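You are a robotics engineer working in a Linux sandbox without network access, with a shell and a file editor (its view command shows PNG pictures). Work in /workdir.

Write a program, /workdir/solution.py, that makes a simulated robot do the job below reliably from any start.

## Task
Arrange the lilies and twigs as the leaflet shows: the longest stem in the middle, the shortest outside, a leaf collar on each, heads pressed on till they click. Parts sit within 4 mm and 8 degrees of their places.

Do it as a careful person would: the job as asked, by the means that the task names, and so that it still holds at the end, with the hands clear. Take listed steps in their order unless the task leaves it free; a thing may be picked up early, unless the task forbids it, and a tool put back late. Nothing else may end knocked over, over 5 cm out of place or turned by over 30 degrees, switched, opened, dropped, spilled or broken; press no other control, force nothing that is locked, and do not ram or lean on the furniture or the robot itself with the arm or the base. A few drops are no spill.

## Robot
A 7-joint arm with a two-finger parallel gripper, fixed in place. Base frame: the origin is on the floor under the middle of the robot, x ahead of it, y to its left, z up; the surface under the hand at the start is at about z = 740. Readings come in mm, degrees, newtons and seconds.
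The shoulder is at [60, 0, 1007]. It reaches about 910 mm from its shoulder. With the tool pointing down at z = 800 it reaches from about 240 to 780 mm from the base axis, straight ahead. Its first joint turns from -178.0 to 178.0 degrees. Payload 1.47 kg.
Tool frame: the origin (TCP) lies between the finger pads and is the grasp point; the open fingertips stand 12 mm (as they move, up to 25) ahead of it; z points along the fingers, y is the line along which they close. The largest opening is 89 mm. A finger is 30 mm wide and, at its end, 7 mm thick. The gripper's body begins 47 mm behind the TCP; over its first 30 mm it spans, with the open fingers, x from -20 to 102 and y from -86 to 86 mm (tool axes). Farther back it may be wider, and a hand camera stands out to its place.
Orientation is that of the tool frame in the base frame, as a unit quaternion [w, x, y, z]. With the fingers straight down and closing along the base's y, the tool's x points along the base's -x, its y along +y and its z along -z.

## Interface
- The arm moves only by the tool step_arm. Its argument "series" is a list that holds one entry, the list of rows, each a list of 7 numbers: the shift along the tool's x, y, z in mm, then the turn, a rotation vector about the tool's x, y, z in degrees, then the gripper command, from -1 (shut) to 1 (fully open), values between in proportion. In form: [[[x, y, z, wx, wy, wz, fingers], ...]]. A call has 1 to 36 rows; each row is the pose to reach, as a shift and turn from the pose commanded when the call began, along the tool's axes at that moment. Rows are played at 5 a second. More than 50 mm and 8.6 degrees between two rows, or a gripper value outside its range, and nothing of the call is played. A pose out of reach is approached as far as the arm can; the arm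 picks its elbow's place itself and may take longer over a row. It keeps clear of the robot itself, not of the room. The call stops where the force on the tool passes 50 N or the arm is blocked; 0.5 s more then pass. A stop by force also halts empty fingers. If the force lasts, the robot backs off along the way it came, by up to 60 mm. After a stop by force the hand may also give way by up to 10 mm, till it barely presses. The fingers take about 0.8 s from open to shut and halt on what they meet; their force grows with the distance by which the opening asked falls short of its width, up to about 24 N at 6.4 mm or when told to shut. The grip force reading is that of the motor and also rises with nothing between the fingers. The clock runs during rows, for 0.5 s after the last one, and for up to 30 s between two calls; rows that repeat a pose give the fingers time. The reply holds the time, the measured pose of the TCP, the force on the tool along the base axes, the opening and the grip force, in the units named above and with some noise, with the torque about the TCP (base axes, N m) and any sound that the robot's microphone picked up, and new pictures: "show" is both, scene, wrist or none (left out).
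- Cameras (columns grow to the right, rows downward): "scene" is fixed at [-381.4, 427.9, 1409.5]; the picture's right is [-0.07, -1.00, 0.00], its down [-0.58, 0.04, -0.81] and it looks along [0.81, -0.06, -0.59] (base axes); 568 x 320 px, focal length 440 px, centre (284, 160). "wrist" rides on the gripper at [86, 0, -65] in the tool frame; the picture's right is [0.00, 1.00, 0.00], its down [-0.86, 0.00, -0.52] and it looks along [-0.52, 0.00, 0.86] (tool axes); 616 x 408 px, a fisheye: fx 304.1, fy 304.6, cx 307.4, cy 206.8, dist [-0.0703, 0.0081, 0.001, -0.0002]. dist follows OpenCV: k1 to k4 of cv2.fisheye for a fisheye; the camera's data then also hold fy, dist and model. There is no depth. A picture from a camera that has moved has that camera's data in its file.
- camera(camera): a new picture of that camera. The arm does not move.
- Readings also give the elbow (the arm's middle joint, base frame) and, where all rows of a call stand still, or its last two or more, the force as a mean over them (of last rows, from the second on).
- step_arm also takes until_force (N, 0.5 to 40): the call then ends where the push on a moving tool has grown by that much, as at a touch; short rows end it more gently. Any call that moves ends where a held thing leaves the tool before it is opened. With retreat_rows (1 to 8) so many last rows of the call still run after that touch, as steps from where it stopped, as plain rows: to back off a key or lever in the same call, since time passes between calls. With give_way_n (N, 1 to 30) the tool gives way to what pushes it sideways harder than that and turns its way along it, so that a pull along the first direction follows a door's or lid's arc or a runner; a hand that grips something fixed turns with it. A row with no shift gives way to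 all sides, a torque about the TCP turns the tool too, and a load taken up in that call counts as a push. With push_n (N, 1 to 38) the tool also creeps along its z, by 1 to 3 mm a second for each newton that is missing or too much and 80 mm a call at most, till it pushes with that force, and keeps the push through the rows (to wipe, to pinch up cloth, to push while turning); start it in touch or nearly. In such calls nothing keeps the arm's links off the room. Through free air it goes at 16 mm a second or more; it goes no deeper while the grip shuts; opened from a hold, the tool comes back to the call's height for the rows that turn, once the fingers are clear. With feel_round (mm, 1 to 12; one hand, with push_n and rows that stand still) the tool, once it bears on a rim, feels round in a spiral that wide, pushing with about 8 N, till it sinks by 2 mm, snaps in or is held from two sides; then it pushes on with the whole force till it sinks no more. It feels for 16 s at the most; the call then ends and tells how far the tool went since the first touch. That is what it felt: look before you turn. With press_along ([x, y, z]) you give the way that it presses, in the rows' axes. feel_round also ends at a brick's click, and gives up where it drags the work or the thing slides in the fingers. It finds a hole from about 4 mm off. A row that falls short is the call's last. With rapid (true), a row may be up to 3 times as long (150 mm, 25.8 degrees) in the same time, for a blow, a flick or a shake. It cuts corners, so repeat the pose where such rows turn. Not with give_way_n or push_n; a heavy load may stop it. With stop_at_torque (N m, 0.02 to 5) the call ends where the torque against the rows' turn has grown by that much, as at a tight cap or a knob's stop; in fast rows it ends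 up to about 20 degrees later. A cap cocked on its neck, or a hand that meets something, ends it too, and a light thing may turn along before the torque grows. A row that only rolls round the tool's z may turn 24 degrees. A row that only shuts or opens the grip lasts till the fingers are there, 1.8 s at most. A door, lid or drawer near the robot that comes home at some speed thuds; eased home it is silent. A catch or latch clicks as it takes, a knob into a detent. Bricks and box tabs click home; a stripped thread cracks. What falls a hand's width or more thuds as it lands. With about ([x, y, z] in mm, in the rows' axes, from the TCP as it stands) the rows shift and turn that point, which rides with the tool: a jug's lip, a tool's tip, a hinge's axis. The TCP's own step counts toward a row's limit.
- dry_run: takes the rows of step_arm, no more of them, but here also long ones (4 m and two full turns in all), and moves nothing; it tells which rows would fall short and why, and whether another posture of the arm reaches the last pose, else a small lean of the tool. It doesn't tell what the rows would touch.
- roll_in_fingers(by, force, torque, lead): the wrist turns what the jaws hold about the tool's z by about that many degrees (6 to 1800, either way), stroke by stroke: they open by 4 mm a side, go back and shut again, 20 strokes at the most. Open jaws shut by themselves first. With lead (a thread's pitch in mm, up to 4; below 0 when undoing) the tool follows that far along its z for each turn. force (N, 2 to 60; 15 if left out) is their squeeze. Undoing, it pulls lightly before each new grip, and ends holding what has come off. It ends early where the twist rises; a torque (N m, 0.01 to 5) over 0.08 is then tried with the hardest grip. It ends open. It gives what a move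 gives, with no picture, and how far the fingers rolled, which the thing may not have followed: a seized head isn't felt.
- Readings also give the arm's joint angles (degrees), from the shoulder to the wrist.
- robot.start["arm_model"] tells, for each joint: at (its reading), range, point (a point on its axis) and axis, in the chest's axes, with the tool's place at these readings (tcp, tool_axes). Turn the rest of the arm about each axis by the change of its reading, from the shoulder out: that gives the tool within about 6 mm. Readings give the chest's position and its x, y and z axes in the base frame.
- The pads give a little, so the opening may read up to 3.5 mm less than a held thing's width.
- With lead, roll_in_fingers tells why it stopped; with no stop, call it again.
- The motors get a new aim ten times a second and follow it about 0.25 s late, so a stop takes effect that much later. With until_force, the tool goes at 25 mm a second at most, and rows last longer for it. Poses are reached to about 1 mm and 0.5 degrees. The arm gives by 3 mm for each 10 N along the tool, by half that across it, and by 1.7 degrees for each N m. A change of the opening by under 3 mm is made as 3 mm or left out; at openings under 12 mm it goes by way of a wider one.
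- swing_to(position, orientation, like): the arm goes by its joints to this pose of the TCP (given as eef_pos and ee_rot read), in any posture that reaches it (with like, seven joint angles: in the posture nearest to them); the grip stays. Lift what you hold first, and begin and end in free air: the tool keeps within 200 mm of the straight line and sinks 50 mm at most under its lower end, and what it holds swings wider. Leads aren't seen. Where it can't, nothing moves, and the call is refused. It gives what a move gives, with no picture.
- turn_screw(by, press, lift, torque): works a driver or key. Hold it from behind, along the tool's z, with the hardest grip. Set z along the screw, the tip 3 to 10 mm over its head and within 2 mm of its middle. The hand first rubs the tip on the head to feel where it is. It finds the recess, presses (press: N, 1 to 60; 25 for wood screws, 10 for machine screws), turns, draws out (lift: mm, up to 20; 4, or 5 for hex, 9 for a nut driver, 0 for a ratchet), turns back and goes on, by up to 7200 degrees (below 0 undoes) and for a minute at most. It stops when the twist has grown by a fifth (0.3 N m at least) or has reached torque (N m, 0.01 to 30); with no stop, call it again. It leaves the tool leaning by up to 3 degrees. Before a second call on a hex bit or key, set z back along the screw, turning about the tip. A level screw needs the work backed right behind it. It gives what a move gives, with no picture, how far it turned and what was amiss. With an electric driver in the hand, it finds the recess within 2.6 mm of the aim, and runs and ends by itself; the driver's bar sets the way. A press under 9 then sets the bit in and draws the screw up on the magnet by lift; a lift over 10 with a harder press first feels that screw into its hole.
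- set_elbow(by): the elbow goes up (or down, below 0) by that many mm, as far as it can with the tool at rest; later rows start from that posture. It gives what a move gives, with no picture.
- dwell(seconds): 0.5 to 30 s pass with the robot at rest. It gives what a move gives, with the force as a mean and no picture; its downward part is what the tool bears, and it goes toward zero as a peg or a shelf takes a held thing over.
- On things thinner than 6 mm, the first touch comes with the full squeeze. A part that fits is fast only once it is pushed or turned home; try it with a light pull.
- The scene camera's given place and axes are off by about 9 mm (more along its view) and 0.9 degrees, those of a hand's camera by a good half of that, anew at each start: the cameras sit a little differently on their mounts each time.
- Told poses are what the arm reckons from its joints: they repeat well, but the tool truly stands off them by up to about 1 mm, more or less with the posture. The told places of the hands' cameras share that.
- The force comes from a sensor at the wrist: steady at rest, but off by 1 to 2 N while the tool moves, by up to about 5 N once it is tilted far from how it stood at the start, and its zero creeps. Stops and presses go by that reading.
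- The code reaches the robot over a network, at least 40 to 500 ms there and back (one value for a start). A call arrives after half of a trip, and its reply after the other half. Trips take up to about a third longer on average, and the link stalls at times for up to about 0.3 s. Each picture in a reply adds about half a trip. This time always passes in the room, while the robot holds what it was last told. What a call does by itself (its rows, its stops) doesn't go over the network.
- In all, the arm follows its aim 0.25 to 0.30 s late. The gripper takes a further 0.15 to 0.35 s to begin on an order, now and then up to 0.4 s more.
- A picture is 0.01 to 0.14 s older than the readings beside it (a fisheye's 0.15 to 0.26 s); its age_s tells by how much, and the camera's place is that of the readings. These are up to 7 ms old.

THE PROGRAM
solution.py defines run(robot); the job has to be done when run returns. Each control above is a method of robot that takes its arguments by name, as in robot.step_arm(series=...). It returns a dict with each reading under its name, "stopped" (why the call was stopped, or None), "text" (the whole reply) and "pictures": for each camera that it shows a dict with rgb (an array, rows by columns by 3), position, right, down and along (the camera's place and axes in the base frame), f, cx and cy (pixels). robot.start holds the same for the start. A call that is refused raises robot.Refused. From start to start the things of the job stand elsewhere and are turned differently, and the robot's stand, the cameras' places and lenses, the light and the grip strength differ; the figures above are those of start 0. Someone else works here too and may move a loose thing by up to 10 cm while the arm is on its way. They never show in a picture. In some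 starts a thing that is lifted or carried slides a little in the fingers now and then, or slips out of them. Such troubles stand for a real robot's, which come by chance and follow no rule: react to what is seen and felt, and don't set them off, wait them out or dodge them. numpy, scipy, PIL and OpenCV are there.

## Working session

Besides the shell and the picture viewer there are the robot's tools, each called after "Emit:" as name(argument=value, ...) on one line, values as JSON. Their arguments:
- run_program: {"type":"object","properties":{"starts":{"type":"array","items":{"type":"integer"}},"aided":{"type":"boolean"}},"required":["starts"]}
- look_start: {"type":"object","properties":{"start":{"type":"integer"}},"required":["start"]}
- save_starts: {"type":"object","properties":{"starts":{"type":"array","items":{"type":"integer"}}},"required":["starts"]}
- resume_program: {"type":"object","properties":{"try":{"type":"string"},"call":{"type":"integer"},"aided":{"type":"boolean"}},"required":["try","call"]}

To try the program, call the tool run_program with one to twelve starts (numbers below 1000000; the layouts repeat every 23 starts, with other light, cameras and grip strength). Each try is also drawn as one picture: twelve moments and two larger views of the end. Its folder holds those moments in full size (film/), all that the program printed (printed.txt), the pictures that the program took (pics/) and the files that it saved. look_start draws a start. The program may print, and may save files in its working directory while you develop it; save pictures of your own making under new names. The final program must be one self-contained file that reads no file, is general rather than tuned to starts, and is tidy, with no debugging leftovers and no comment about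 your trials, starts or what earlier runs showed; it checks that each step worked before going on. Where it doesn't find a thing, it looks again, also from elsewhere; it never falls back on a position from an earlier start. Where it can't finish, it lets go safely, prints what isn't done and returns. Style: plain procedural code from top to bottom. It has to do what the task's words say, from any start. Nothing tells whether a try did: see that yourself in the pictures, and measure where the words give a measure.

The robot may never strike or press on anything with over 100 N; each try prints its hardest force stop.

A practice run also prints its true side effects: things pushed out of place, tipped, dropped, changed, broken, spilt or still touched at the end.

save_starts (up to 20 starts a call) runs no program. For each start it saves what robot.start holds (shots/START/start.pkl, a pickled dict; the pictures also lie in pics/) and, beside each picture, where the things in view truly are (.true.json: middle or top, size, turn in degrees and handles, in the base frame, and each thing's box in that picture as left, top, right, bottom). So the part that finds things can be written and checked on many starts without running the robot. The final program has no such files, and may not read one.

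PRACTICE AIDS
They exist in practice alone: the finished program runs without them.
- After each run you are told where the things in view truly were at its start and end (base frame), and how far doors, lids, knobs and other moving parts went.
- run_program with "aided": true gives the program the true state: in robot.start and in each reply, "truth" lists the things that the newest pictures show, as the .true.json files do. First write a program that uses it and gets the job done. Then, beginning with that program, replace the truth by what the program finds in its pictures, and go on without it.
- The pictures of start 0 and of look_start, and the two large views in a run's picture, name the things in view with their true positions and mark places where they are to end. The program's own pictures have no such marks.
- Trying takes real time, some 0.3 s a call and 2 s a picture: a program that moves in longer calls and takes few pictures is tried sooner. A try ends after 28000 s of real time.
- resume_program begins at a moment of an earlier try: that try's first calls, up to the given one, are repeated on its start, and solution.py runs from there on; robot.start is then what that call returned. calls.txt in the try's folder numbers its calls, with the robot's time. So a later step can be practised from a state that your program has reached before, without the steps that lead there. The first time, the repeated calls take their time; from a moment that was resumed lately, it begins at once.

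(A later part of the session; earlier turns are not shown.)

```bash
cd /workdir && cat src/p5*.py
```

```text
# ---------------------------------------------------------------- moving

def tool_pose():
    w, x, y, z = S.reading["ee_rot"]
    return pose_of(S.reading["eef_pos"], Rotation.from_quat([x, y, z, w]).as_matrix())


def posture():
    return np.array(S.reading["joint angles"], float)


def note(reply):
    """Takes in the readings of a reply, and notices when the fingers have lost their part."""
    S.reading, S.gap = reply, reply["finger_gap"]
    S.clicked |= any(line.startswith("heard") and ("snap" in line or "click" in line)
                     for line in reply["text"].splitlines())
    log_reply(reply)  #D
    if S.load and (S.gap < 0.7 * S.load.grasp.width - 2.5 or "left" in (reply["stopped"] or "")):
        kind, S.load = S.load.kind, None
        S.last_seen.append((kind, tool_pose()[:3, 3]))
        raise Trouble(f"the {NAMES[kind]} slipped out of the fingers")


def send(steps, **options):
    """Plays these steps, each a pose in the frame of the tool as it stands."""
    rows = np.column_stack([steps[:, :3, 3], rotation_vector(steps),
                            np.full(len(steps), 2 * S.order / FULL_GAP - 1)])
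    note(S.robot.step_arm(series=[rows.tolist()], **options))


def play(step, pace=30, rest=0, **options):
    """Moves straight on by this step, pace mm in each row, then rests for some rows."""
    distance, angle = apart(np.eye(4), step)
    count = min(int(max(distance, 5 * angle) / pace) + 1, 36 - rest)
    send(between(np.eye(4), step, np.minimum(np.arange(1, count + rest + 1) / count, 1)), **options)


def check_arrival(goal):
    if S.reading["stopped"] or apart(tool_pose(), goal)[0] > 8:
        raise Trouble("the arm did not get where it was sent")


def go(goal, pace=30, rest=1, **options):
    """Goes straight to the goal through free air."""
    play(inv(tool_pose()) @ goal, pace, rest, **options)
    check_arrival(goal)


def feel_toward(goal, force, pace=3):
    """Goes gently toward the goal; tells whether it got there without meeting anything."""
    play(inv(tool_pose()) @ goal, pace, until_force=force)
    return not S.reading["stopped"]


def set_fingers(gap):
    S.order = gap
    play(np.eye(4), rest=3)


def follow(poses, joints):
    """The postures that the arm takes up by itself along these poses, or None if it cannot."""
    postures = [joints]
    for pose in poses[::-5][::-1]:
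        (after,), (reached,) = solve(pose[None], postures[-1], 8, margin=0)
        if not reached or np.abs(after - postures[-1]).max() > 35:
            return None
        postures.append(after)
    return np.array(postures)


def keeps_off_base(poses):
    radius = norm(poses[:, :2, 3], axis=1)
    return radius.min() > min(200, radius[0] - 4)


def straight_way(poses, joints, margin):
    """The posture at the end of a way that is free and within reach, or None."""
    free = keeps_off_base(poses) and clearance(poses).min() > margin
    postures = follow(poses, joints) if free else None
    if postures is None:
        return None
    distance = arm_distance(postures)
    return postures[-1] if distance.min() > min(distance[0] - 3, 8) else None


def room_at(poses):
    """The margin to keep on short ways that begin or end at these poses."""
    return np.clip(clearance(np.array(poses)).min() - 1.5, 0.2, 5)


def exits(pose, joints):
    """Straight ways from a pose out into free air: their lengths, corners and last postures."""
    margin, ways = room_at([pose]), []
    at_first, inward = min(clearance(pose[None])[0] - 1.5, margin), -unit(pose[:3, 3] * [1, 1, 0])
    for back in (0, 50):
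        corner = pose @ shift(z=-back)
        start = straight_way(line(pose, corner), joints, at_first)
        for slant in (0, 0.7) if start is not None else ():
            here, reached = corner, start
            for rise in (0, 40, 90, 150, 220, 300):
                end = pose_of(rise * (UP + slant * inward)) @ corner
                reached = straight_way(line(here, end), reached, margin if back + rise > 50 else at_first)
                if reached is None:
                    break
                if (rise or not slant) and clearance(end[None])[0] > 20:
                    ways.append((back + rise * (1 + slant), [corner] * bool(back) + [end], reached))
                here = end
    return ways


def ready_fingers(gap):
    """Sets the empty fingers to this opening, after going where they have room for that."""
    def has_room(pose):
        return min(clearance(pose[None], trial)[0] for trial in np.linspace(S.gap, gap, 5)) > 5

    if not has_room(tool_pose()):
        ways = [way for way in exits(tool_pose(), posture()) if has_room(way[1][-1])]
        go_by(min(ways, key=lambda way: way[0], default=(0, []))[1])
    before = S.order
    set_fingers(gap)
    if S.gap > gap + 4:
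        set_fingers(before)
        raise Trouble("there was something between the fingers")


def swing_is_free(start, end, arm_margin):
    joints = np.linspace(start, end, int(np.abs(end - start).max() / 2.5) + 2)
    for samples in (joints[::6], joints):
        tools = forward(samples)[0]
        if (not keeps_off_base(tools) or clearance(tools).min() < 15
                or arm_distance(samples).min() < arm_margin):
            return False
    return True


def arc_between(start, end):
    """The way of the tool when the joints turn evenly between two postures."""
    return forward(np.linspace(start, end, int(2 * np.abs(end - start).max()) + 2))[0]


def swing(arc):
    """Leads the tool along an arc."""
    distance, angle = apart(arc[:-1], arc[1:])
    rows = np.cumsum(np.maximum(distance / 32, angle / 5.5)).astype(int)
    arc = arc[1:][np.diff(rows, append=-1) != 0]
    for piece in np.array_split(arc, len(arc) // 25 + 1):
        send(inv(tool_pose()) @ piece)
        check_arrival(piece[-1])


def go_by(corners):
    for pose in corners:
        if apart(tool_pose(), pose)[0] > 2:
            go(pose, rest=0)


def arm_room(joints, way):
    """The least distance of the arm from everything, along a way that begins in this posture."""
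    postures = follow(way, joints)
    return -np.inf if postures is None else arm_distance(postures).min()


def will_do(joints, planned, onward):
    """Whether a posture leaves the arm about as much room on the way onward as the planned one."""
    return arm_room(joints, onward) >= min(arm_room(planned, onward) - 4, 12)


def route(goal, joints, onward=None):
    """Rises as little as is needed, swings over and comes down at the goal, if there is a way.

    With a way onward, the posture that the arm would take up has to be fit for that."""
    ways_out, ways_in = exits(tool_pose(), posture()), exits(goal, joints)
    if not ways_out or not ways_in:
        return False
    margin = min(15, arm_distance(np.array([way[2] for way in ways_out])).max() - 3)
    pairs = sorted(product(ways_out, ways_in), key=lambda pair: pair[0][0] + pair[1][0])
    free = (pair for pair in pairs[:150] if swing_is_free(pair[0][2], pair[1][2], margin))
    for (_, out, start), (_, back, end) in islice(free, 6):
        arc, corners = arc_between(start, end), [*back[::-1], goal]
        postures = follow(np.vstack([arc[::4], *map(line, corners, corners[1:])]), start)
        if postures is None or arm_distance(postures).min() < min(margin, 5):
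            continue
        if onward is not None and (np.diff(strain(np.array([joints, postures[-1]]))) > 18
                                   or not will_do(postures[-1], joints, onward)):
            return False
        go_by(out)
        swing(arc)
        go_by(corners[1:])
        return True
    return False


def untwist(base, twist=0, roll=0):
    """Goes high over the table and, if it can, takes up a posture there with these angles of the
    first, the third and the last joint."""
    joints = np.array([base, -14, twist, 87, 0, 106, roll])
    hub = forward(joints[None])[0][0]
    if not route(hub, joints):
        go_by(max(exits(tool_pose(), posture()), key=lambda way: way[0], default=(0, []))[1])
    margin = min(15, arm_distance(posture()[None])[0] - 3)
    if np.abs(posture() - joints).max() > 15 and swing_is_free(posture(), joints, margin):
        x, y, z, w = Rotation.from_matrix(hub[:3, :3]).as_quat().tolist()
        log('untwist', posture(), joints)  #D
        with suppress(S.robot.Refused):
            note(S.robot.swing_to(position=hub[:3, 3].tolist(), orientation=[w, x, y, z],
                                  like=joints.tolist()))


def travel(goal, joints, then=None):
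    """Brings the tool to the goal in about this posture, clear of all that is known, and so that
    it can then go straight on to another pose."""
    here, onward = tool_pose(), line(goal, goal if then is None else then)
    distance, angle = apart(here, goal)
    if distance < 150 and angle < 45:
        there = distance + angle < 2
        end = posture() if there else straight_way(line(here, goal), posture(), room_at([here, goal]))
        if end is not None and will_do(end, joints, onward):
            return None if there else go(goal, rest=0)
    if route(goal, joints, onward):
        return None
    for angles in (joints[[0, 2, 6]], [bearing(goal[:3, 3])], [bearing(here[:3, 3])]):
        untwist(*angles)
        if route(goal, joints):
            return None
    raise Trouble("there is no free way to the next place")


def check_arm_room(goal):
    if arm_room(posture(), line(tool_pose(), goal)) < -2:
        raise Trouble("the arm has no room to go on")


def back_away():
    """Draws the hand back from whatever it is near."""
    here = tool_pose()
    ends = [here @ shift(z=-45), shift(z=45) @ here, shift(z=30) @ here @ shift(z=-30)]
    feel_toward(max(ends, key=lambda end: clearance(line(here, end)[1:]).clip(None, 8).mean()), 10, 5)


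# ---------------------------------------------------------------- looking

def picture_at(pose):
    go(pose, rest=2, show="wrist")
    return S.reading["pictures"]["wrist"]


def look(pose):
    view = hand_view(picture_at(pose), S.gap)
    log_view(view)  #D
    return view


def look_twice(pose, base=32):
    """Two views from round a pose, well apart across the line of sight if there is room."""
    margin, sight, views = room_at([pose]), (pose @ S.camera)[:3, 2], []
    for x, y, back, rise in ((0, 1, 0, 0), (0, -1, 0, 0), (0, 1, 0, 1), (0, -1, 0, 1), (0, 1, 1, 0),
                             (0, -1, 1, 0), (0, 0, 0, 0), (-1, 0, 1, 0), (1, 0, 0, 0), (0, 0, 2, 0),
                             (0, 1, 0, 2), (0, -1, 0, 2), (0, 0, 0, 2), (0, 0, 0, 3), (0, 0, 3, 0)):
        trial = shift(z=30 * rise) @ pose @ shift(base * x, base * y, -30 * back)
        if views and norm(np.cross(trial[:3, 3] - views[0].tool[:3, 3], sight)) < 0.8 * base:
            continue
        ways = [line(tool_pose(), trial), np.vstack([line(tool_pose(), pose), line(pose, trial)])]
        for k, way in enumerate(ways):
            if straight_way(np.vstack([way, line(trial, pose)]), posture(), margin) is not None:
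                if k:
                    go(pose, rest=0)
                views.append(look(trial))
                break
        if len(views) == 2:
            return views
    return (views or [look(pose)]) + [look(pose)]


def facing(point, heading, tilt, distance):
    """The tool's poses from which the camera has the point in the middle of its picture."""
    sight = S.camera[:3, 3] + np.multiply.outer(distance, S.camera[:3, 2])
    return pose_of(point) @ hand_axes(heading, tilt) @ pose_of(-sight)


def visit(poses, costs):
    """Travels to the best of these poses that is free and within reach; None if there is none."""
    free = np.nonzero((clearance(poses) > 25) & (reach_left(poses) > 0)
                      & (norm(poses[:, :2, 3], axis=1) > 240))[0]
    free = free[np.argsort(costs[free])[:40]]
    if not len(free):
        return None
    joints, effort = best_postures(poses[free, None])
    for k in np.argsort(effort + costs[free])[:2]:
        if np.isfinite(effort[k]):
            try:
                travel(poses[free[k]], joints[k])
                return poses[free[k]]
            except Trouble:
                if S.reading["stopped"]:
                    raise
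    return None


def look_around(point, distance, headings=(0,), tilt=20):
    """Pairs of views of a place, from about this far and from about these sides."""
    views = []
    for heading in headings:
        swerve, lean, farther = combinations([0, -25, 25, -50, 50], [0, -18, 18, 36], [0, 60, 130, 220])
        pose = visit(facing(point, bearing(point) + heading + swerve, tilt + lean, distance + farther),
                     0.4 * np.abs(swerve) + 0.6 * np.abs(lean) + 0.3 * farther)
        if pose is not None:
            views += look_twice(pose, distance / 5)
    return views


def ring_pictures(offset):
    """Pictures looking down from two arcs over the table."""
    pictures = []
    for radius, pitch, inset, order in ((400, 34, 20, 1), (640, 24, 130, -1)):
        angles = np.arange(-120, 121, 5.0)
        angles = angles[depth_in(S.outline, radius * vectors(cos(angles), sin(angles), 0)) > inset]
        if not len(angles):
            continue
        angles = np.linspace(angles[0], angles[-1], int(np.ceil(np.ptp(angles) / pitch)) + 1)
        for angle in angles[::order] + offset * pitch:
            tilt = np.array([31, 20, 8, 42, 20])
            axes = hand_axes(angle, tilt) @ shift(*-S.camera[:3, 3])
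            eyes = turn(z=angle) @ shift(radius - np.array([0, 0, 0, 0, 60]), 0, S.table + 450)
            pose = visit(pose_of(eyes[:, :3, 3]) @ axes, np.abs(tilt - 31.0) + [0, 0, 0, 0, 30])
            if pose is not None:
                pictures.append(picture_at(pose))
    return pictures


def survey_views(pictures):
    """Views of these pictures, with the camera's tint and the table's outline judged from them."""
    S.cast = colour_cast(pictures)
    views = [hand_view(picture, S.gap) for picture in pictures]
    S.outline = find_table(views)
    return views


def find_fixtures(views):
    for name in FOOTPRINTS:
        pose = find_fixture(name, views, (500, 0), 800)
        if pose is not None:
            S.fixtures[name] = pose


def first_survey():
    """Learns the hand's camera, the table, the fixtures and the parts."""
    top = shift(z=max(0, S.table + 390 - tool_pose()[2, 3])) @ tool_pose()
    pictures = [picture_at(top @ turn(z=angle)) for angle in (0, 45, -45)]
    survey_views(pictures)
    for offset in (0, 0.4, -0.3):
        pictures += ring_pictures(offset)
        S.mount = calibrate(pictures)
        find_fixtures(survey_views(pictures))
        if len(S.fixtures) == len(FOOTPRINTS):
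            break
    else:
        raise Trouble("the " + " and the ".join(set(FOOTPRINTS) - set(S.fixtures)) + " cannot be found")
    centre = S.fixtures["stand"][:3, 3]
    for heading, tilt in ((-70, 10), (0, 15), (70, 10)):
        swerve, distance = combinations([0, -20, 20], [390, 450, 520])
        pose = visit(facing(centre, bearing(centre) + heading + swerve, tilt, distance),
                     np.abs(swerve) + 0.2 * distance)
        if pose is not None:
            pictures.append(picture_at(pose))
    S.mount = calibrate(pictures)
    views = survey_views(pictures)
    find_fixtures(views)
    find_parts(views, np.array([450, 0, 0]), 950)
    S.floor = S.table
    S.holes = np.array([inv(S.fixtures["rack"]) @ part.pose for part in S.parts
                        if shape_at(part.kind, part.pose) is not SHAPES[part.kind]]).reshape(-1, 4, 4)
    log_world()  #D


def shows(views, point):
    """The views that have the point near, in the picture and not behind a fixture."""
    return [view for view in best_views(views, point, len(views))
            if norm(eye_of(view)[:3, 3] - point) < 520
            and solid_distance(np.linspace(point + 10 * UP, eye_of(view)[:3, 3], 40)).min() > 0]


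def is_gone(part, views):
    """Whether the views show plainly that the part is not where it was."""
    pose = place_of(part)
    shape = shape_at(part.kind, pose)
    views = shows(views, middle_of(part))[:4]
    if len(views) < 2 or max(match(shape, pose, [view])[0] for view in views) > 0.3:
        return False
    views = without(views, all_but(part))
    return match(shape, pose, views)[1] > 0.45 and refit(part.kind, pose, views, 2, 4)[1] < 0.27


def check_fixtures(views):
    """Finds again any fixture that the views show to have been moved."""
    for name in ("stand", "rack", "board"):
        before = S.fixtures[name]
        near = shows(views, point_of(before, z=HEIGHTS[name]))
        score, seen = match(SHAPES[name], before, near)
        if seen < 0.4 or score > 0.22:
            continue
        log('fixture doubt', name, score, seen)  #D
        after = find_fixture(name, look_around(before[:3, 3], 430, (0, 50)), before[:3, 3], 150)
        if after is not None and apart(before, after)[0] > 4:
            carry([part for part in S.parts if part.step is None
                   and over_fixture(name, middle_of(part)[None])[0]], after @ inv(before))
            S.fixtures[name] = after
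            raise Trouble(f"the {name} has been moved")


def review(views, centre, radius=170):
    """Brings what is known of the loose parts round a place up to date."""
    for part in [part for part in S.parts if part.step is None]:
        distance = norm((middle_of(part) - centre)[:2])
        if distance < radius and is_gone(part, views):
            log('gone', part.kind, middle_of(part))  #D
            lose(part)
    if any(map(missing, NAMES)):
        find_parts(views, centre, radius + 40)


def search_last_seen():
    """Looks for the parts that were lost, round the places where that happened."""
    while S.last_seen:
        kind, (x, y, _) = S.last_seen.pop()
        point = np.array([x, y, S.table + 20])
        for distance, headings, radius in ((330, (0,), 200), (420, (-55, 55), 330)):
            if missing(kind):
                review(look_around(point, distance, headings), point, radius)


def search_table(kind):
    """Looks all over the table for a part of this kind."""
    offset = np.random.default_rng(int(S.reading["t"])).uniform(-0.4, 0.4)
    views = [hand_view(picture, S.gap) for picture in ring_pictures(offset)]
    review(views, np.array([450, 0, 0]), 950)
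    if not loose_parts(kind):
        raise Trouble(f"no {NAMES[kind]} is to be seen")
```

```bash
cd /workdir && cat src/p6*.py
```

```text
# ---------------------------------------------------------------- choosing grasps and places

def hold(pivot, heading, tilt, x, z, width, opening, cost, contacts, roll=0, direct=False):
    """Variants of one way to grip a part, each given by where the hand stands on the part.

    The pivot, a frame in the part, lies at x and z in the tool. Of each group of contacts (given
    across and along the pivot's z), one has to lie between the pads. A direct grasp is fit for
    putting the part in its place; the others serve to lay it down better."""
    heading, tilt, x, roll, cost, direct = np.broadcast_arrays(heading, tilt, x, roll, cost, direct)
    return Record(pivot=pivot, heading=heading, tilt=tilt, x=x, z=z, roll=roll, width=width,
                  opening=opening, cost=cost.astype(float), direct=direct,
                  contacts=[np.insert(np.array(group, float), 1, 0, axis=1) for group in contacts])


def lying_rod_holds(part):
    """Across the rod from above; fit for putting it in place where the hand stays off the stand."""
    length = 2 * SHAPES[part.kind].middle
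    tilt, swerve = combinations([-120, -100, -90, -80, -62, 62, 80, 90, 100, 120],
                                [0, -14, 14, -28, 28])
    heading = bearing(part.pose[2, :3]) + 180 * (tilt > 0) + swerve
    cost = abs(swerve) + 30 * (tilt < 0) + 60 * (abs(abs(tilt) - 90) > 15)
    if part.kind == "twig":
        spots = [(49, 6), (30, 6), (8, 6), (100, 10), (150, 10), (200, 8)]
    else:
        spots = [(height, 6) for height in length - np.array([2, 18, 34, 77, 92, 120, 145])
                 if height > 0]
    return [hold(shift(z=height), heading, tilt, 0, 17, width, 12 + width,
                 cost + 0.3 * abs(height - 50) + 20 * (width - 6), [[(0, -10), (0, 0), (0, 10)]],
                 direct=height > 45 and width == 6)
            for height, width in spots]


def rod_holds(part):
    """Along a standing rod, between the buds if it is a twig; best not with the camera in line."""
    if part.pose[2, 2] < 0.7:
        return lying_rod_holds(part)
    tilt, side = combinations([0, 12, 24, 35, 45, 66, 78, -12, -24, -35], [90, -90])
    if part.kind != "twig":
        tilt, side = combinations([0, 12, 24, 40, 66, -15, -30], np.arange(0, 360, 15))
    x = np.sign(tilt) * np.minimum(0, 15 - 32 * sin(abs(tilt)))
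    cost = 0.8 * abs(tilt) + 70 * (abs(tilt - 45) < 15)
    if part.kind != "twig":
        return [hold(shift(z=STEM_LENGTH[part.kind] - 28), side, tilt, x, 24.4, 6, 24, cost,
                     [[(0, 14)]], direct=True)]
    return [hold(shift(z=182 - 17 * pair), 131.25 - 137.5 * pair + side, tilt, x, 24.4, 6.7, 30,
                 cost + 10 * pair, [[(0, 14)]], direct=True) for pair in range(3)]


def collar_holds():
    """Across the tube, a leaf's edges, both leaves' tips, the tube's foot, the tube's two ends,
    and a leaf's faces."""
    edges = [(-17, 8), (17, 8), (-21, 11), (21, 11)]
    holds = []
    for rolls, offsets in (([0], [0, -4, 4, -8, 8, -11, 11]), ([-14, 14], [0, -4, 4])):
        heading, tilt, roll, x = combinations([0, 180], np.arange(-60, 61, 15), rolls, offsets)
        holds.append(hold(shift(z=12), heading, tilt, x, 13, 14, 25,
                          0.7 * abs(tilt) + 3 * abs(roll) + 0.8 * abs(x),
                          [[(0, -2), (0, 1)], [(0, -9), (0, -5), *edges]], roll, direct=True))
    heading, tilt, x = combinations([0, 180], np.arange(-60, 61, 15), [-17, 17, -24, 24])
    holds.append(hold(shift(z=12), heading, tilt, x, 13, 14.4, 25, 70 + 0.7 * abs(tilt), [edges[2:]]))
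    heading, tilt, x = combinations([90, -90], np.arange(-180, 180, 15), [0, -6, 6, -10, 10])
    holds.append(hold(shift(z=28.3), heading, tilt, x, 3, 83.5, FULL_GAP, 50 + 0.5 * abs(x), [[(0, 0)]]))
    heading, tilt, x = combinations([90, -90], np.arange(75, 286, 15), [-11, -6, 0, 6, 11])
    holds += [hold(shift(z=4), heading, tilt, x, z, 14, 21, 90, [[(0, -2)]]) for z in (17, 21)]
    heading, tilt, x = combinations([0, 180], np.arange(-30, 31, 15), [0, -3, 3])
    holds += [hold(shift(z=8.7) @ turn(x=side), heading, tilt, x, 17, 17.5, 28, 70, [[(0, 3)]])
              for side in (90, -90)]
    heading, tilt, x = combinations([0, 180], np.arange(-45, 46, 15), [-14, -11, -8, 8, 11, 14])
    return holds + [hold(turn(z=leaf) @ shift(32, 0, 28) @ turn(x=side), heading, tilt, x, 18, 4.5, 16,
                         80 + 0.3 * abs(tilt), [[(-3, 3), (3, 3)]])
                    for leaf in (0, 180) for side in (90, -90)]


def head_holds():
    """Across two opposite petal tips, two pairs of them or any two, by the cup, and by the tube."""
    heading, tilt = combinations(np.arange(0, 360, 60), [-25, -35, -45, -55, -65, -75, -90, -105,
                                                         -120, -12, 0, 20, 40, 60, 75, 90, 105, 120])
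    top, cost, direct = shift(z=HEAD_HEIGHT), 0.5 * abs(tilt + 45), (tilt > -80) & (tilt < -20)
    tips = hold(top, heading + 30, tilt, 0, 12, 56, 68, cost, [[(0, 0)]], direct=direct)
    pairs = hold(top, heading, tilt, 0, 6, 49.6, 62, cost + 10, [[(-12, 0)], [(12, 0)]], direct=direct)
    heading, tilt, swerve = combinations(np.arange(0, 360, 60), np.arange(-135, 150, 15), [0, -15, 15])
    rim = hold(top, heading + swerve, tilt, 0, 6, 49.6, 62, 40 + abs(swerve), [[(-13.7, 0), (13.7, 0)]])
    heading, tilt, x = combinations(np.arange(0, 360, 15), np.arange(-135, 150, 15), [0, -6, 6])
    cup = hold(shift(z=30), heading, tilt, x, 12, 33, 48, 45, [[(0, 7)]])
    heading, tilt, x = combinations(np.arange(0, 360, 15), np.arange(-165, 181, 30), [-9, 9])
    return [tips, pairs, rim, cup, hold(shift(z=9), heading, tilt, x, 17, 13.6, 25, 90, [[(0, 2)]])]


def pad_cover(points, gap):
    """How far inside the pads' outline the best of these points (m, n, 3) of the tool lies."""
    depth = fingertip(gap) - points[..., 2]
    return np.minimum(15 - abs(points[..., 0]), np.minimum(depth, 37 - depth)).max(1)


def crowding(distance):
    """The cost of coming this near to something; infinite where it would be touched."""
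    return np.where(distance > 0.3, 60 / (1 + np.maximum(distance, 0)), np.inf)


def sweep_distance(poses, gap, balls):
    """For each series of poses (m, k, 4, 4), the hand's least distance from the spheres;
    below zero where it would meet a solid."""
    flat = poses.reshape(-1, 4, 4)
    distance = np.where(hand_distance(flat, gap) > 0.3, ball_distance(flat, gap, balls), -1)
    return distance.reshape(len(poses), -1).min(1)


def free_grasps(part, way, direct):
    """The variants of a hold that grip the part well where it lies and touch nothing else."""
    own, others, pivot = SHAPES[part.kind].balls, obstacles(part), way.pivot
    square = pivot @ hand_axes(way.heading, way.tilt) @ shift(-way.x, 0, -way.z)
    tools = part.pose @ pivot @ turn(x=way.roll) @ inv(pivot) @ square
    tips = apply(tools, np.vstack([vectors(*combinations(
        [-15, 0, 15], [-gap / 2 - 6.5, -gap / 2, gap / 2, gap / 2 + 6.5], [fingertip(gap)]))
        for gap in (way.width, way.opening)]))
    lift = np.maximum(0, 0.9 + (support_height(tips, 2) - tips[..., 2]).max(1))
    upward = tools[:, 2, :3] * [1, 0, 1]
    tools = tools @ pose_of(upward * (lift / (norm(upward, axis=1) ** 2 + 1e-6))[:, None])
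    gripped = inv(pivot @ turn(x=-way.roll) @ inv(pivot) @ inv(part.pose) @ tools)
    pivots = pivot @ turn(z=way.heading)
    cover = np.min([pad_cover(apply(gripped @ pivots, group), way.width) for group in way.contacts], 0)
    live = np.nonzero((cover > (1.2 if part.kind in RODS else 2.5)) & (tools[:, 2, 2] < -0.3)
                      & (way.direct | (not direct)) & (reach_left(tools) > 0))[0]
    live = live[ball_distance(inv(gripped[live]), max(way.width + 1, 6), own) > -1.5]
    if not len(live):
        return []
    way_in = tools[live, None] @ shift(z=-np.array([0, 8, 18, 30, 45, 70]))
    way_up = shift(z=np.array([0, 15, 35, 60])) @ tools[live, None]
    cost = way.cost[live] + 60 / cover[live] + crowding(np.minimum.reduce([
        sweep_distance(way_in, way.opening, np.vstack([others, moved_balls(part.pose, own, -1)])),
        sweep_distance(way_up, way.width, others),
        sweep_distance(tools[live, None], (way.width + way.opening) / 2, others)]))
    return [Record(tool=tools[k], cost=total, width=way.width, opening=way.opening, pivot=pivots[k],
                   in_hand=gripped[k],
                   style=(pivot[2, 3], way.width, way.tilt[k], way.x[k], round(lift[k] / 4)))
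            for k, total in zip(live, cost) if np.isfinite(total)]


def feasible_grasps(part, direct, previous=None):
    """The grasps by which the arm can take the part as it lies.

    Kinds of grasp that were tried on it cost more, and so does a change from the previous plan."""
    grasps = []
    for way in (rod_holds(part) if part.kind in RODS else head_holds() if part.kind in HEADS
                else collar_holds()):
        found = free_grasps(part, way, direct) if way.direct.any() or not direct else []
        for grasp in found:
            grasp.cost += 40 * part.tried.count(grasp.style)
            if previous:
                grasp.cost += min(30, sum(apart(previous.tool, grasp.tool)))
        grasps += sorted(found, key=lambda grasp: grasp.cost)[:70]
    if not grasps:
        return []
    tools = np.array([grasp.tool for grasp in grasps])
    stops = np.stack([tools @ shift(z=-70), tools, shift(z=55) @ tools], 1)
    for grasp, joints, effort in zip(grasps, *best_postures(stops)):
        grasp.joints, grasp.cost = joints, grasp.cost + effort
    return [grasp for grasp in grasps if np.isfinite(grasp.cost)]


def stem_in(socket):
    return next((part for part in S.parts if part.step is not None and part.kind in RODS
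                 and STEPS[part.step][1] == socket), None)


def nominal_pose(step):
    """Where the part of this step belongs, on its stem as that stands or in its socket."""
    kind, socket, direction = STEPS[step]
    stand = S.fixtures["stand"]
    if kind in RODS:
        return stand @ SOCKETS[socket]
    stem = stem_in(socket)
    top = place_of(stem) @ shift(z=STEM_LENGTH[stem.kind])
    along = (inv(top) @ stand @ turn(z=direction))[:3, 0]
    return top @ turn(z=bearing(along)) @ shift(z=-COLLAR_DROP if kind == "collar" else -HEAD_DEPTH)


def places_for(step):
    """The poses at which the part of this step may be let go.

    way is the direction from which it comes in, and entry how far along that it first engages.
    A collar that cannot go on in its direction goes on in another, to be turned afterwards."""
    kind = STEPS[step][0]
    if kind in RODS:
        spin, short = combinations(np.arange(0, 360, 15), [0, 13])
        entry, cost = SOCKET_DEPTH - short, 3.0 * short
    elif kind == "collar":
        spin, short = combinations(np.arange(0, 360, 22.5), [0, 10, 22, 36])
        twist = abs((spin + 90) % 180 - 90)
        entry, cost = COLLAR_DROP - short, 2.0 * short + 110 * (twist > 0) + 0.7 * twist
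    else:
        spin, short = combinations(np.arange(0, 360, 15), [0])
        entry, cost = HEAD_DEPTH - short, 70.0 * (spin % 60 > 0)
    poses = nominal_pose(step) @ shift(z=short) @ turn(z=spin)
    return Record(poses=poses, way=poses[0, :3, 2], entry=entry, cost=cost, direct=True)


def rack_places():
    """The poses of a rod in the holes of the rack that are known to be free, with entry and cost."""
    holes = S.fixtures["rack"] @ S.holes
    feet = np.array([place_of(part)[:3, 3] for part in S.parts])
    holes = holes[norm(holes[:, None, :3, 3] - feet, axis=-1).min(1) > 15]
    hole, spin, short = combinations(np.arange(len(holes)), np.arange(0, 360, 30), [0, 14])
    return holes[hole] @ shift(z=short) @ turn(z=spin), RACK_DEPTH - short, 2.0 * short


def rods_in_place():
    """All the rods as they will stand."""
    return [Record(kind=kind, pose=SOCKETS[socket], step=step)
            for step, (kind, socket, _) in enumerate(STEPS) if kind in RODS]


def free_spots(part):
    """The three roomiest spots within easy reach and their costs; tall things need more room."""
    grid = level_grid((400, 0), 700, 20, 0).reshape(-1, 3)
    grid[:, 2], reach = support_height(grid), norm(grid[:, :2], axis=1)
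    grid = grid[(reach > 330) & (reach < 700) & (depth_in(S.outline, grid) > 70)
                & ~over_fixture("leaflet", grid, 90) & ~over_fixture("stand", grid)]
    balls = np.vstack([obstacles(part)] + [
        moved_balls(place_of(rod), SHAPES[rod.kind].balls[::4]) for rod in rods_in_place()])
    need = SHAPES[part.kind].middle + 45 + 0.6 * np.maximum(balls[:, 2] - grid[:, 2:], 0)
    room = (norm(balls[:, :2] - grid[:, None, :2], axis=-1) / need).min(1)
    cost = (130 * (1.2 - np.minimum(room, 1.2)) + 0.03 * norm(grid - middle_of(part), axis=1)
            + 0.25 * np.maximum(0, abs(norm(grid[:, :2], axis=1) - 530) - 70))
    spots = []
    while len(spots) < 3 and len(grid):
        spots.append((grid[cost.argmin()], cost.min()))
        grid, cost = [values[norm(grid - spots[-1][0], axis=1) > 120] for values in (grid, cost)]
    return spots


def easy_rests(part):
    """Ways of resting in which a part is easy to take, or else lies as it did, and their costs.

    They are given on a spot at the origin, with x pointing away from the robot."""
    if part.kind in RODS:
        yaw, spin = combinations([0, 90, 180, 270], np.arange(0, 360, 15))
        return (shift(z=8) @ turn(z=yaw) @ turn(y=90) @ turn(z=spin)
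                @ shift(z=-SHAPES[part.kind].middle)), np.full(len(yaw), 150)
    if part.kind == "collar":
        yaw, lean, spin = combinations([0, -45, 45, 90], [0, -10, 10, -88, 88], [0, 180])
        rests = turn(z=yaw) @ shift(z=3 + 7.2 * abs(sin(lean))) @ turn(x=lean) @ turn(z=spin)
    else:
        yaw, lean, spin = combinations([0, -50, 50, -100, 100], [0], np.arange(30, 390, 60))
        rests = turn(z=180 + yaw) @ shift(-30, 0, 15) @ turn(y=73.5) @ turn(z=spin)
    as_it_lay = turn(z=-bearing(middle_of(part))) @ pose_of(np.zeros(3), part.pose[:3, :3])
    balls = moved_balls(as_it_lay, SHAPES[part.kind].balls)
    as_it_lay = shift(z=4 + (balls[:, 3] - balls[:, 2]).max()) @ as_it_lay
    return (np.vstack([rests, turn(z=[0, -60, 60]) @ as_it_lay]),
            np.r_[0.2 * abs(yaw) + 2.5 * abs(lean), 420, 420, 420])


def spare_places(part):
    """The poses at which a part may be laid down for later, if need be from a little height."""
    rests, effort = easy_rests(part)
    choices = [(shift(z=drop) @ pose_of(spot) @ turn(z=bearing(spot)) @ rests, 0 * effort,
                cost + effort + 25 * drop) for spot, cost in free_spots(part) for drop in (0, 6, 15)]
    if part.kind in RODS and not (S.load and S.load.failures > 4):
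        choices.append(rack_places())
    poses, entry, cost = map(np.concatenate, zip(*choices))
    return Record(poses=poses, way=UP, entry=entry, cost=cost, direct=False)


def plan_put(part, grasp, in_hand, places):
    """The best of the places for a part that is held like this, or None."""
    tools, balls = places.poses @ inv(in_hand), obstacles(part)
    load, steps = Record(kind=part.kind, in_hand=in_hand), np.array([8, 18, 30, 45, 60])
    spare = reach_left(pose_of(np.outer(places.entry + 45, places.way)) @ tools)
    heights = (np.outer(places.entry, [0, 0.25, 0.5, 0.75, 1, 1, 1])
               + np.outer(np.clip(25 + spare, 20, 45), [0, 0, 0, 0, 0, 0.45, 1]))
    way_in = pose_of(heights[..., None] * places.way) @ tools[:, None]
    distance, angle = apart(tool_pose(), tools)
    costs = places.cost + 0.1 * angle * (distance < 150)
    live = np.nonzero((tools[:, 2, 2] < 0.25) & (reach_left(way_in[:, -1]) > 0))[0]
    if len(live):
        live = live[hand_distance(tools[live], grasp.opening) > 0.3]
    live, best = live[np.argsort(costs[live])], None
    for batch in np.split(live, np.arange(12, len(live), 12))[:8]:
        if not len(batch) or best and best.cost < costs[batch[0]] + 12:
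            break
        ways_out = (tools[batch, None] @ shift(z=-steps),
                    pose_of(np.outer(steps, places.way)) @ tools[batch, None])
        back, up = [np.minimum(sweep_distance(way, grasp.opening, balls),
                               np.maximum(0.5, reach_left(way[:, -1]))) for way in ways_out]
        cost = costs[batch] + crowding(np.minimum.reduce([
            sweep_distance(way_in[batch], grasp.width, balls),
            sweep_distance(tools[batch, None], grasp.opening, balls),
            load_distance(way_in[batch, -1], load, balls) + 2, np.maximum(back, up)]))
        free = np.nonzero(np.isfinite(cost))[0]
        if not len(free):
            continue
        joints, effort = best_postures(way_in[batch[free]][:, [-1, 0]])
        total = cost[free] + effort
        k = free[total.argmin()]
        if total.min() < (best.cost if best else np.inf):
            best = Record(pose=places.poses[batch[k]], way=places.way, entry=places.entry[batch[k]],
                          hover=way_in[batch[k], -1], joints=joints[total.argmin()],
                          cost=total.min(), exact=places.cost[batch[k]] == 0,
                          along_tool=back[k] >= min(up[k], 4))
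    return best


def plan_grasp(part, places, previous=None):
    """The grasp that is best for both taking the part and putting it at one of the places."""
    puts, best = {}, None
    for grasp in sorted(feasible_grasps(part, places.direct, previous), key=lambda g: g.cost):
        cheapest_put = min((put.cost for put in puts.values() if put), default=0)
        if best and grasp.cost + 0.5 * cheapest_put > best.total or len(puts) > 25:
            break
        if grasp.style not in puts:
            puts[grasp.style] = plan_put(part, grasp, grasp.in_hand, places)
        grasp.put = puts[grasp.style]
        grasp.total = grasp.cost + grasp.put.cost if grasp.put else np.inf
        if grasp.total < (best.total if best else np.inf):
            best = grasp
    log('plan', part.kind, middle_of(part), 'n', len(puts), best and (np.array(best.style), '%.0f+%.0f' % (best.cost, best.put.cost), best.joints))  #D
    return best


def plan_nudge(collar, angle):
    """How the shut fingers can turn a collar on its stem by this angle, by pushing a leaf along.

    Gives the tool's poses along the push, which keeps its axes, and a posture; or None."""
    pose, own, sense = place_of(collar), SHAPES["collar"].balls, np.sign(angle)
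    on_leaf = norm(own[:, :2], axis=1) > 15
    before, after = (moved_balls(pose @ turn(z=spin), own[on_leaf]) for spin in (0, angle))
    others = np.vstack([obstacles(collar), moved_balls(pose, own[~on_leaf], 1.5)])
    leaf, radius, heading, tilt, roll = combinations([0, 180], [30, 38, 44], np.arange(0, 360, 30),
                                                     [5, 20, 35, 50], np.arange(0, 360, 45))
    axes = hand_axes(heading, tilt) @ turn(z=roll) @ shift(z=-fingertip(0))

    def tools(k, angles, error=0):
        tips = pose @ turn(z=leaf[k, None] + angles) @ shift(radius[k, None] + error, 0, 17 + error)
        return pose_of(tips[..., :3, 3]) @ axes[k, None]

    def lag(k, spin, leaves, room, error=0):
        """By how many degrees the fingertips are behind a leaf when they are this near to it."""
        lags = np.arange(80, 0, -2.0)
        poses = tools(k, spin - sense * lags, error)
        distance = ball_distance(poses.reshape(-1, 4, 4), 0, leaves).reshape(len(k), -1) - room
        first = np.maximum((distance < 0).argmax(1), 1)
        a, b = np.take_along_axis(distance, first[:, None] + [-1, 0], 1).T
        return np.where((a >= 0) & (b < 0), lags[first] + 2 * b / (b - a - 1e-9), np.nan)

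    every = np.arange(len(leaf))
    rough = tools(every, np.array([0, angle]) - sense * 25)
    live = every[(reach_left(rough[:, 0] @ shift(z=-50)) > 0) & (reach_left(rough[:, 1]) > 0)]
    if len(live):
        room = sweep_distance(rough[live], 0, others)
        live = live[np.argsort(crowding(room) + 0.3 * tilt[live])[:min(120, (room > 0.3).sum())]]
    if not len(live):
        return None
    first, last = -sense * lag(live, 0, before, 5), angle - sense * lag(live, angle, after, 0)
    doubt = abs(angle - sense * lag(live, angle, after, 0, 3) - last)
    live, first, last, doubt = [a[np.isfinite(first + doubt)] for a in (live, first, last, doubt)]
    if not len(live):
        return None
    push = tools(live, np.linspace(first, last, 6, axis=1))
    off = tools(live, last[:, None] - sense * 8)
    back = shift(z=-np.array([0, 8, 18, 30, 50]))
    onward = unit(push[:, -1, :3, 3] - push[:, -2, :3, 3])
    cost = (6 * doubt + 60 * abs((push[:, 0, :3, 2] * onward).sum(1)) + 0.3 * abs(tilt[live])
            + 0.5 * abs(angle - last) + crowding(np.minimum.reduce([
                sweep_distance(push, 0, others),
                sweep_distance(push[:, :1] @ back, 0, np.vstack([others, before])),
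                sweep_distance(off @ back, 0, np.vstack([others, after]))])))
    chosen = np.argsort(cost)[:min(24, np.isfinite(cost).sum())]
    if not len(chosen):
        return None
    stops = np.stack([push[chosen, 0] @ back[-1], push[chosen, 0], push[chosen, -1]], 1)
    joints, effort = best_postures(stops)
    best = np.argmin(effort + cost[chosen])
    k = chosen[best]
    log('nudge plan %.1f' % angle, len(chosen), leaf[live[k]], radius[live[k]], heading[live[k]], tilt[live[k]], roll[live[k]], 'lag %.1f doubt %.1f cost %.0f+%.0f' % (angle - last[k], doubt[k], cost[k], effort[best]))  #D
    return Record(angle=angle, push=push[k], off=off[k, 0], hover=stops[best, 0],
                  joints=joints[best]) if np.isfinite(effort[best]) else None
```

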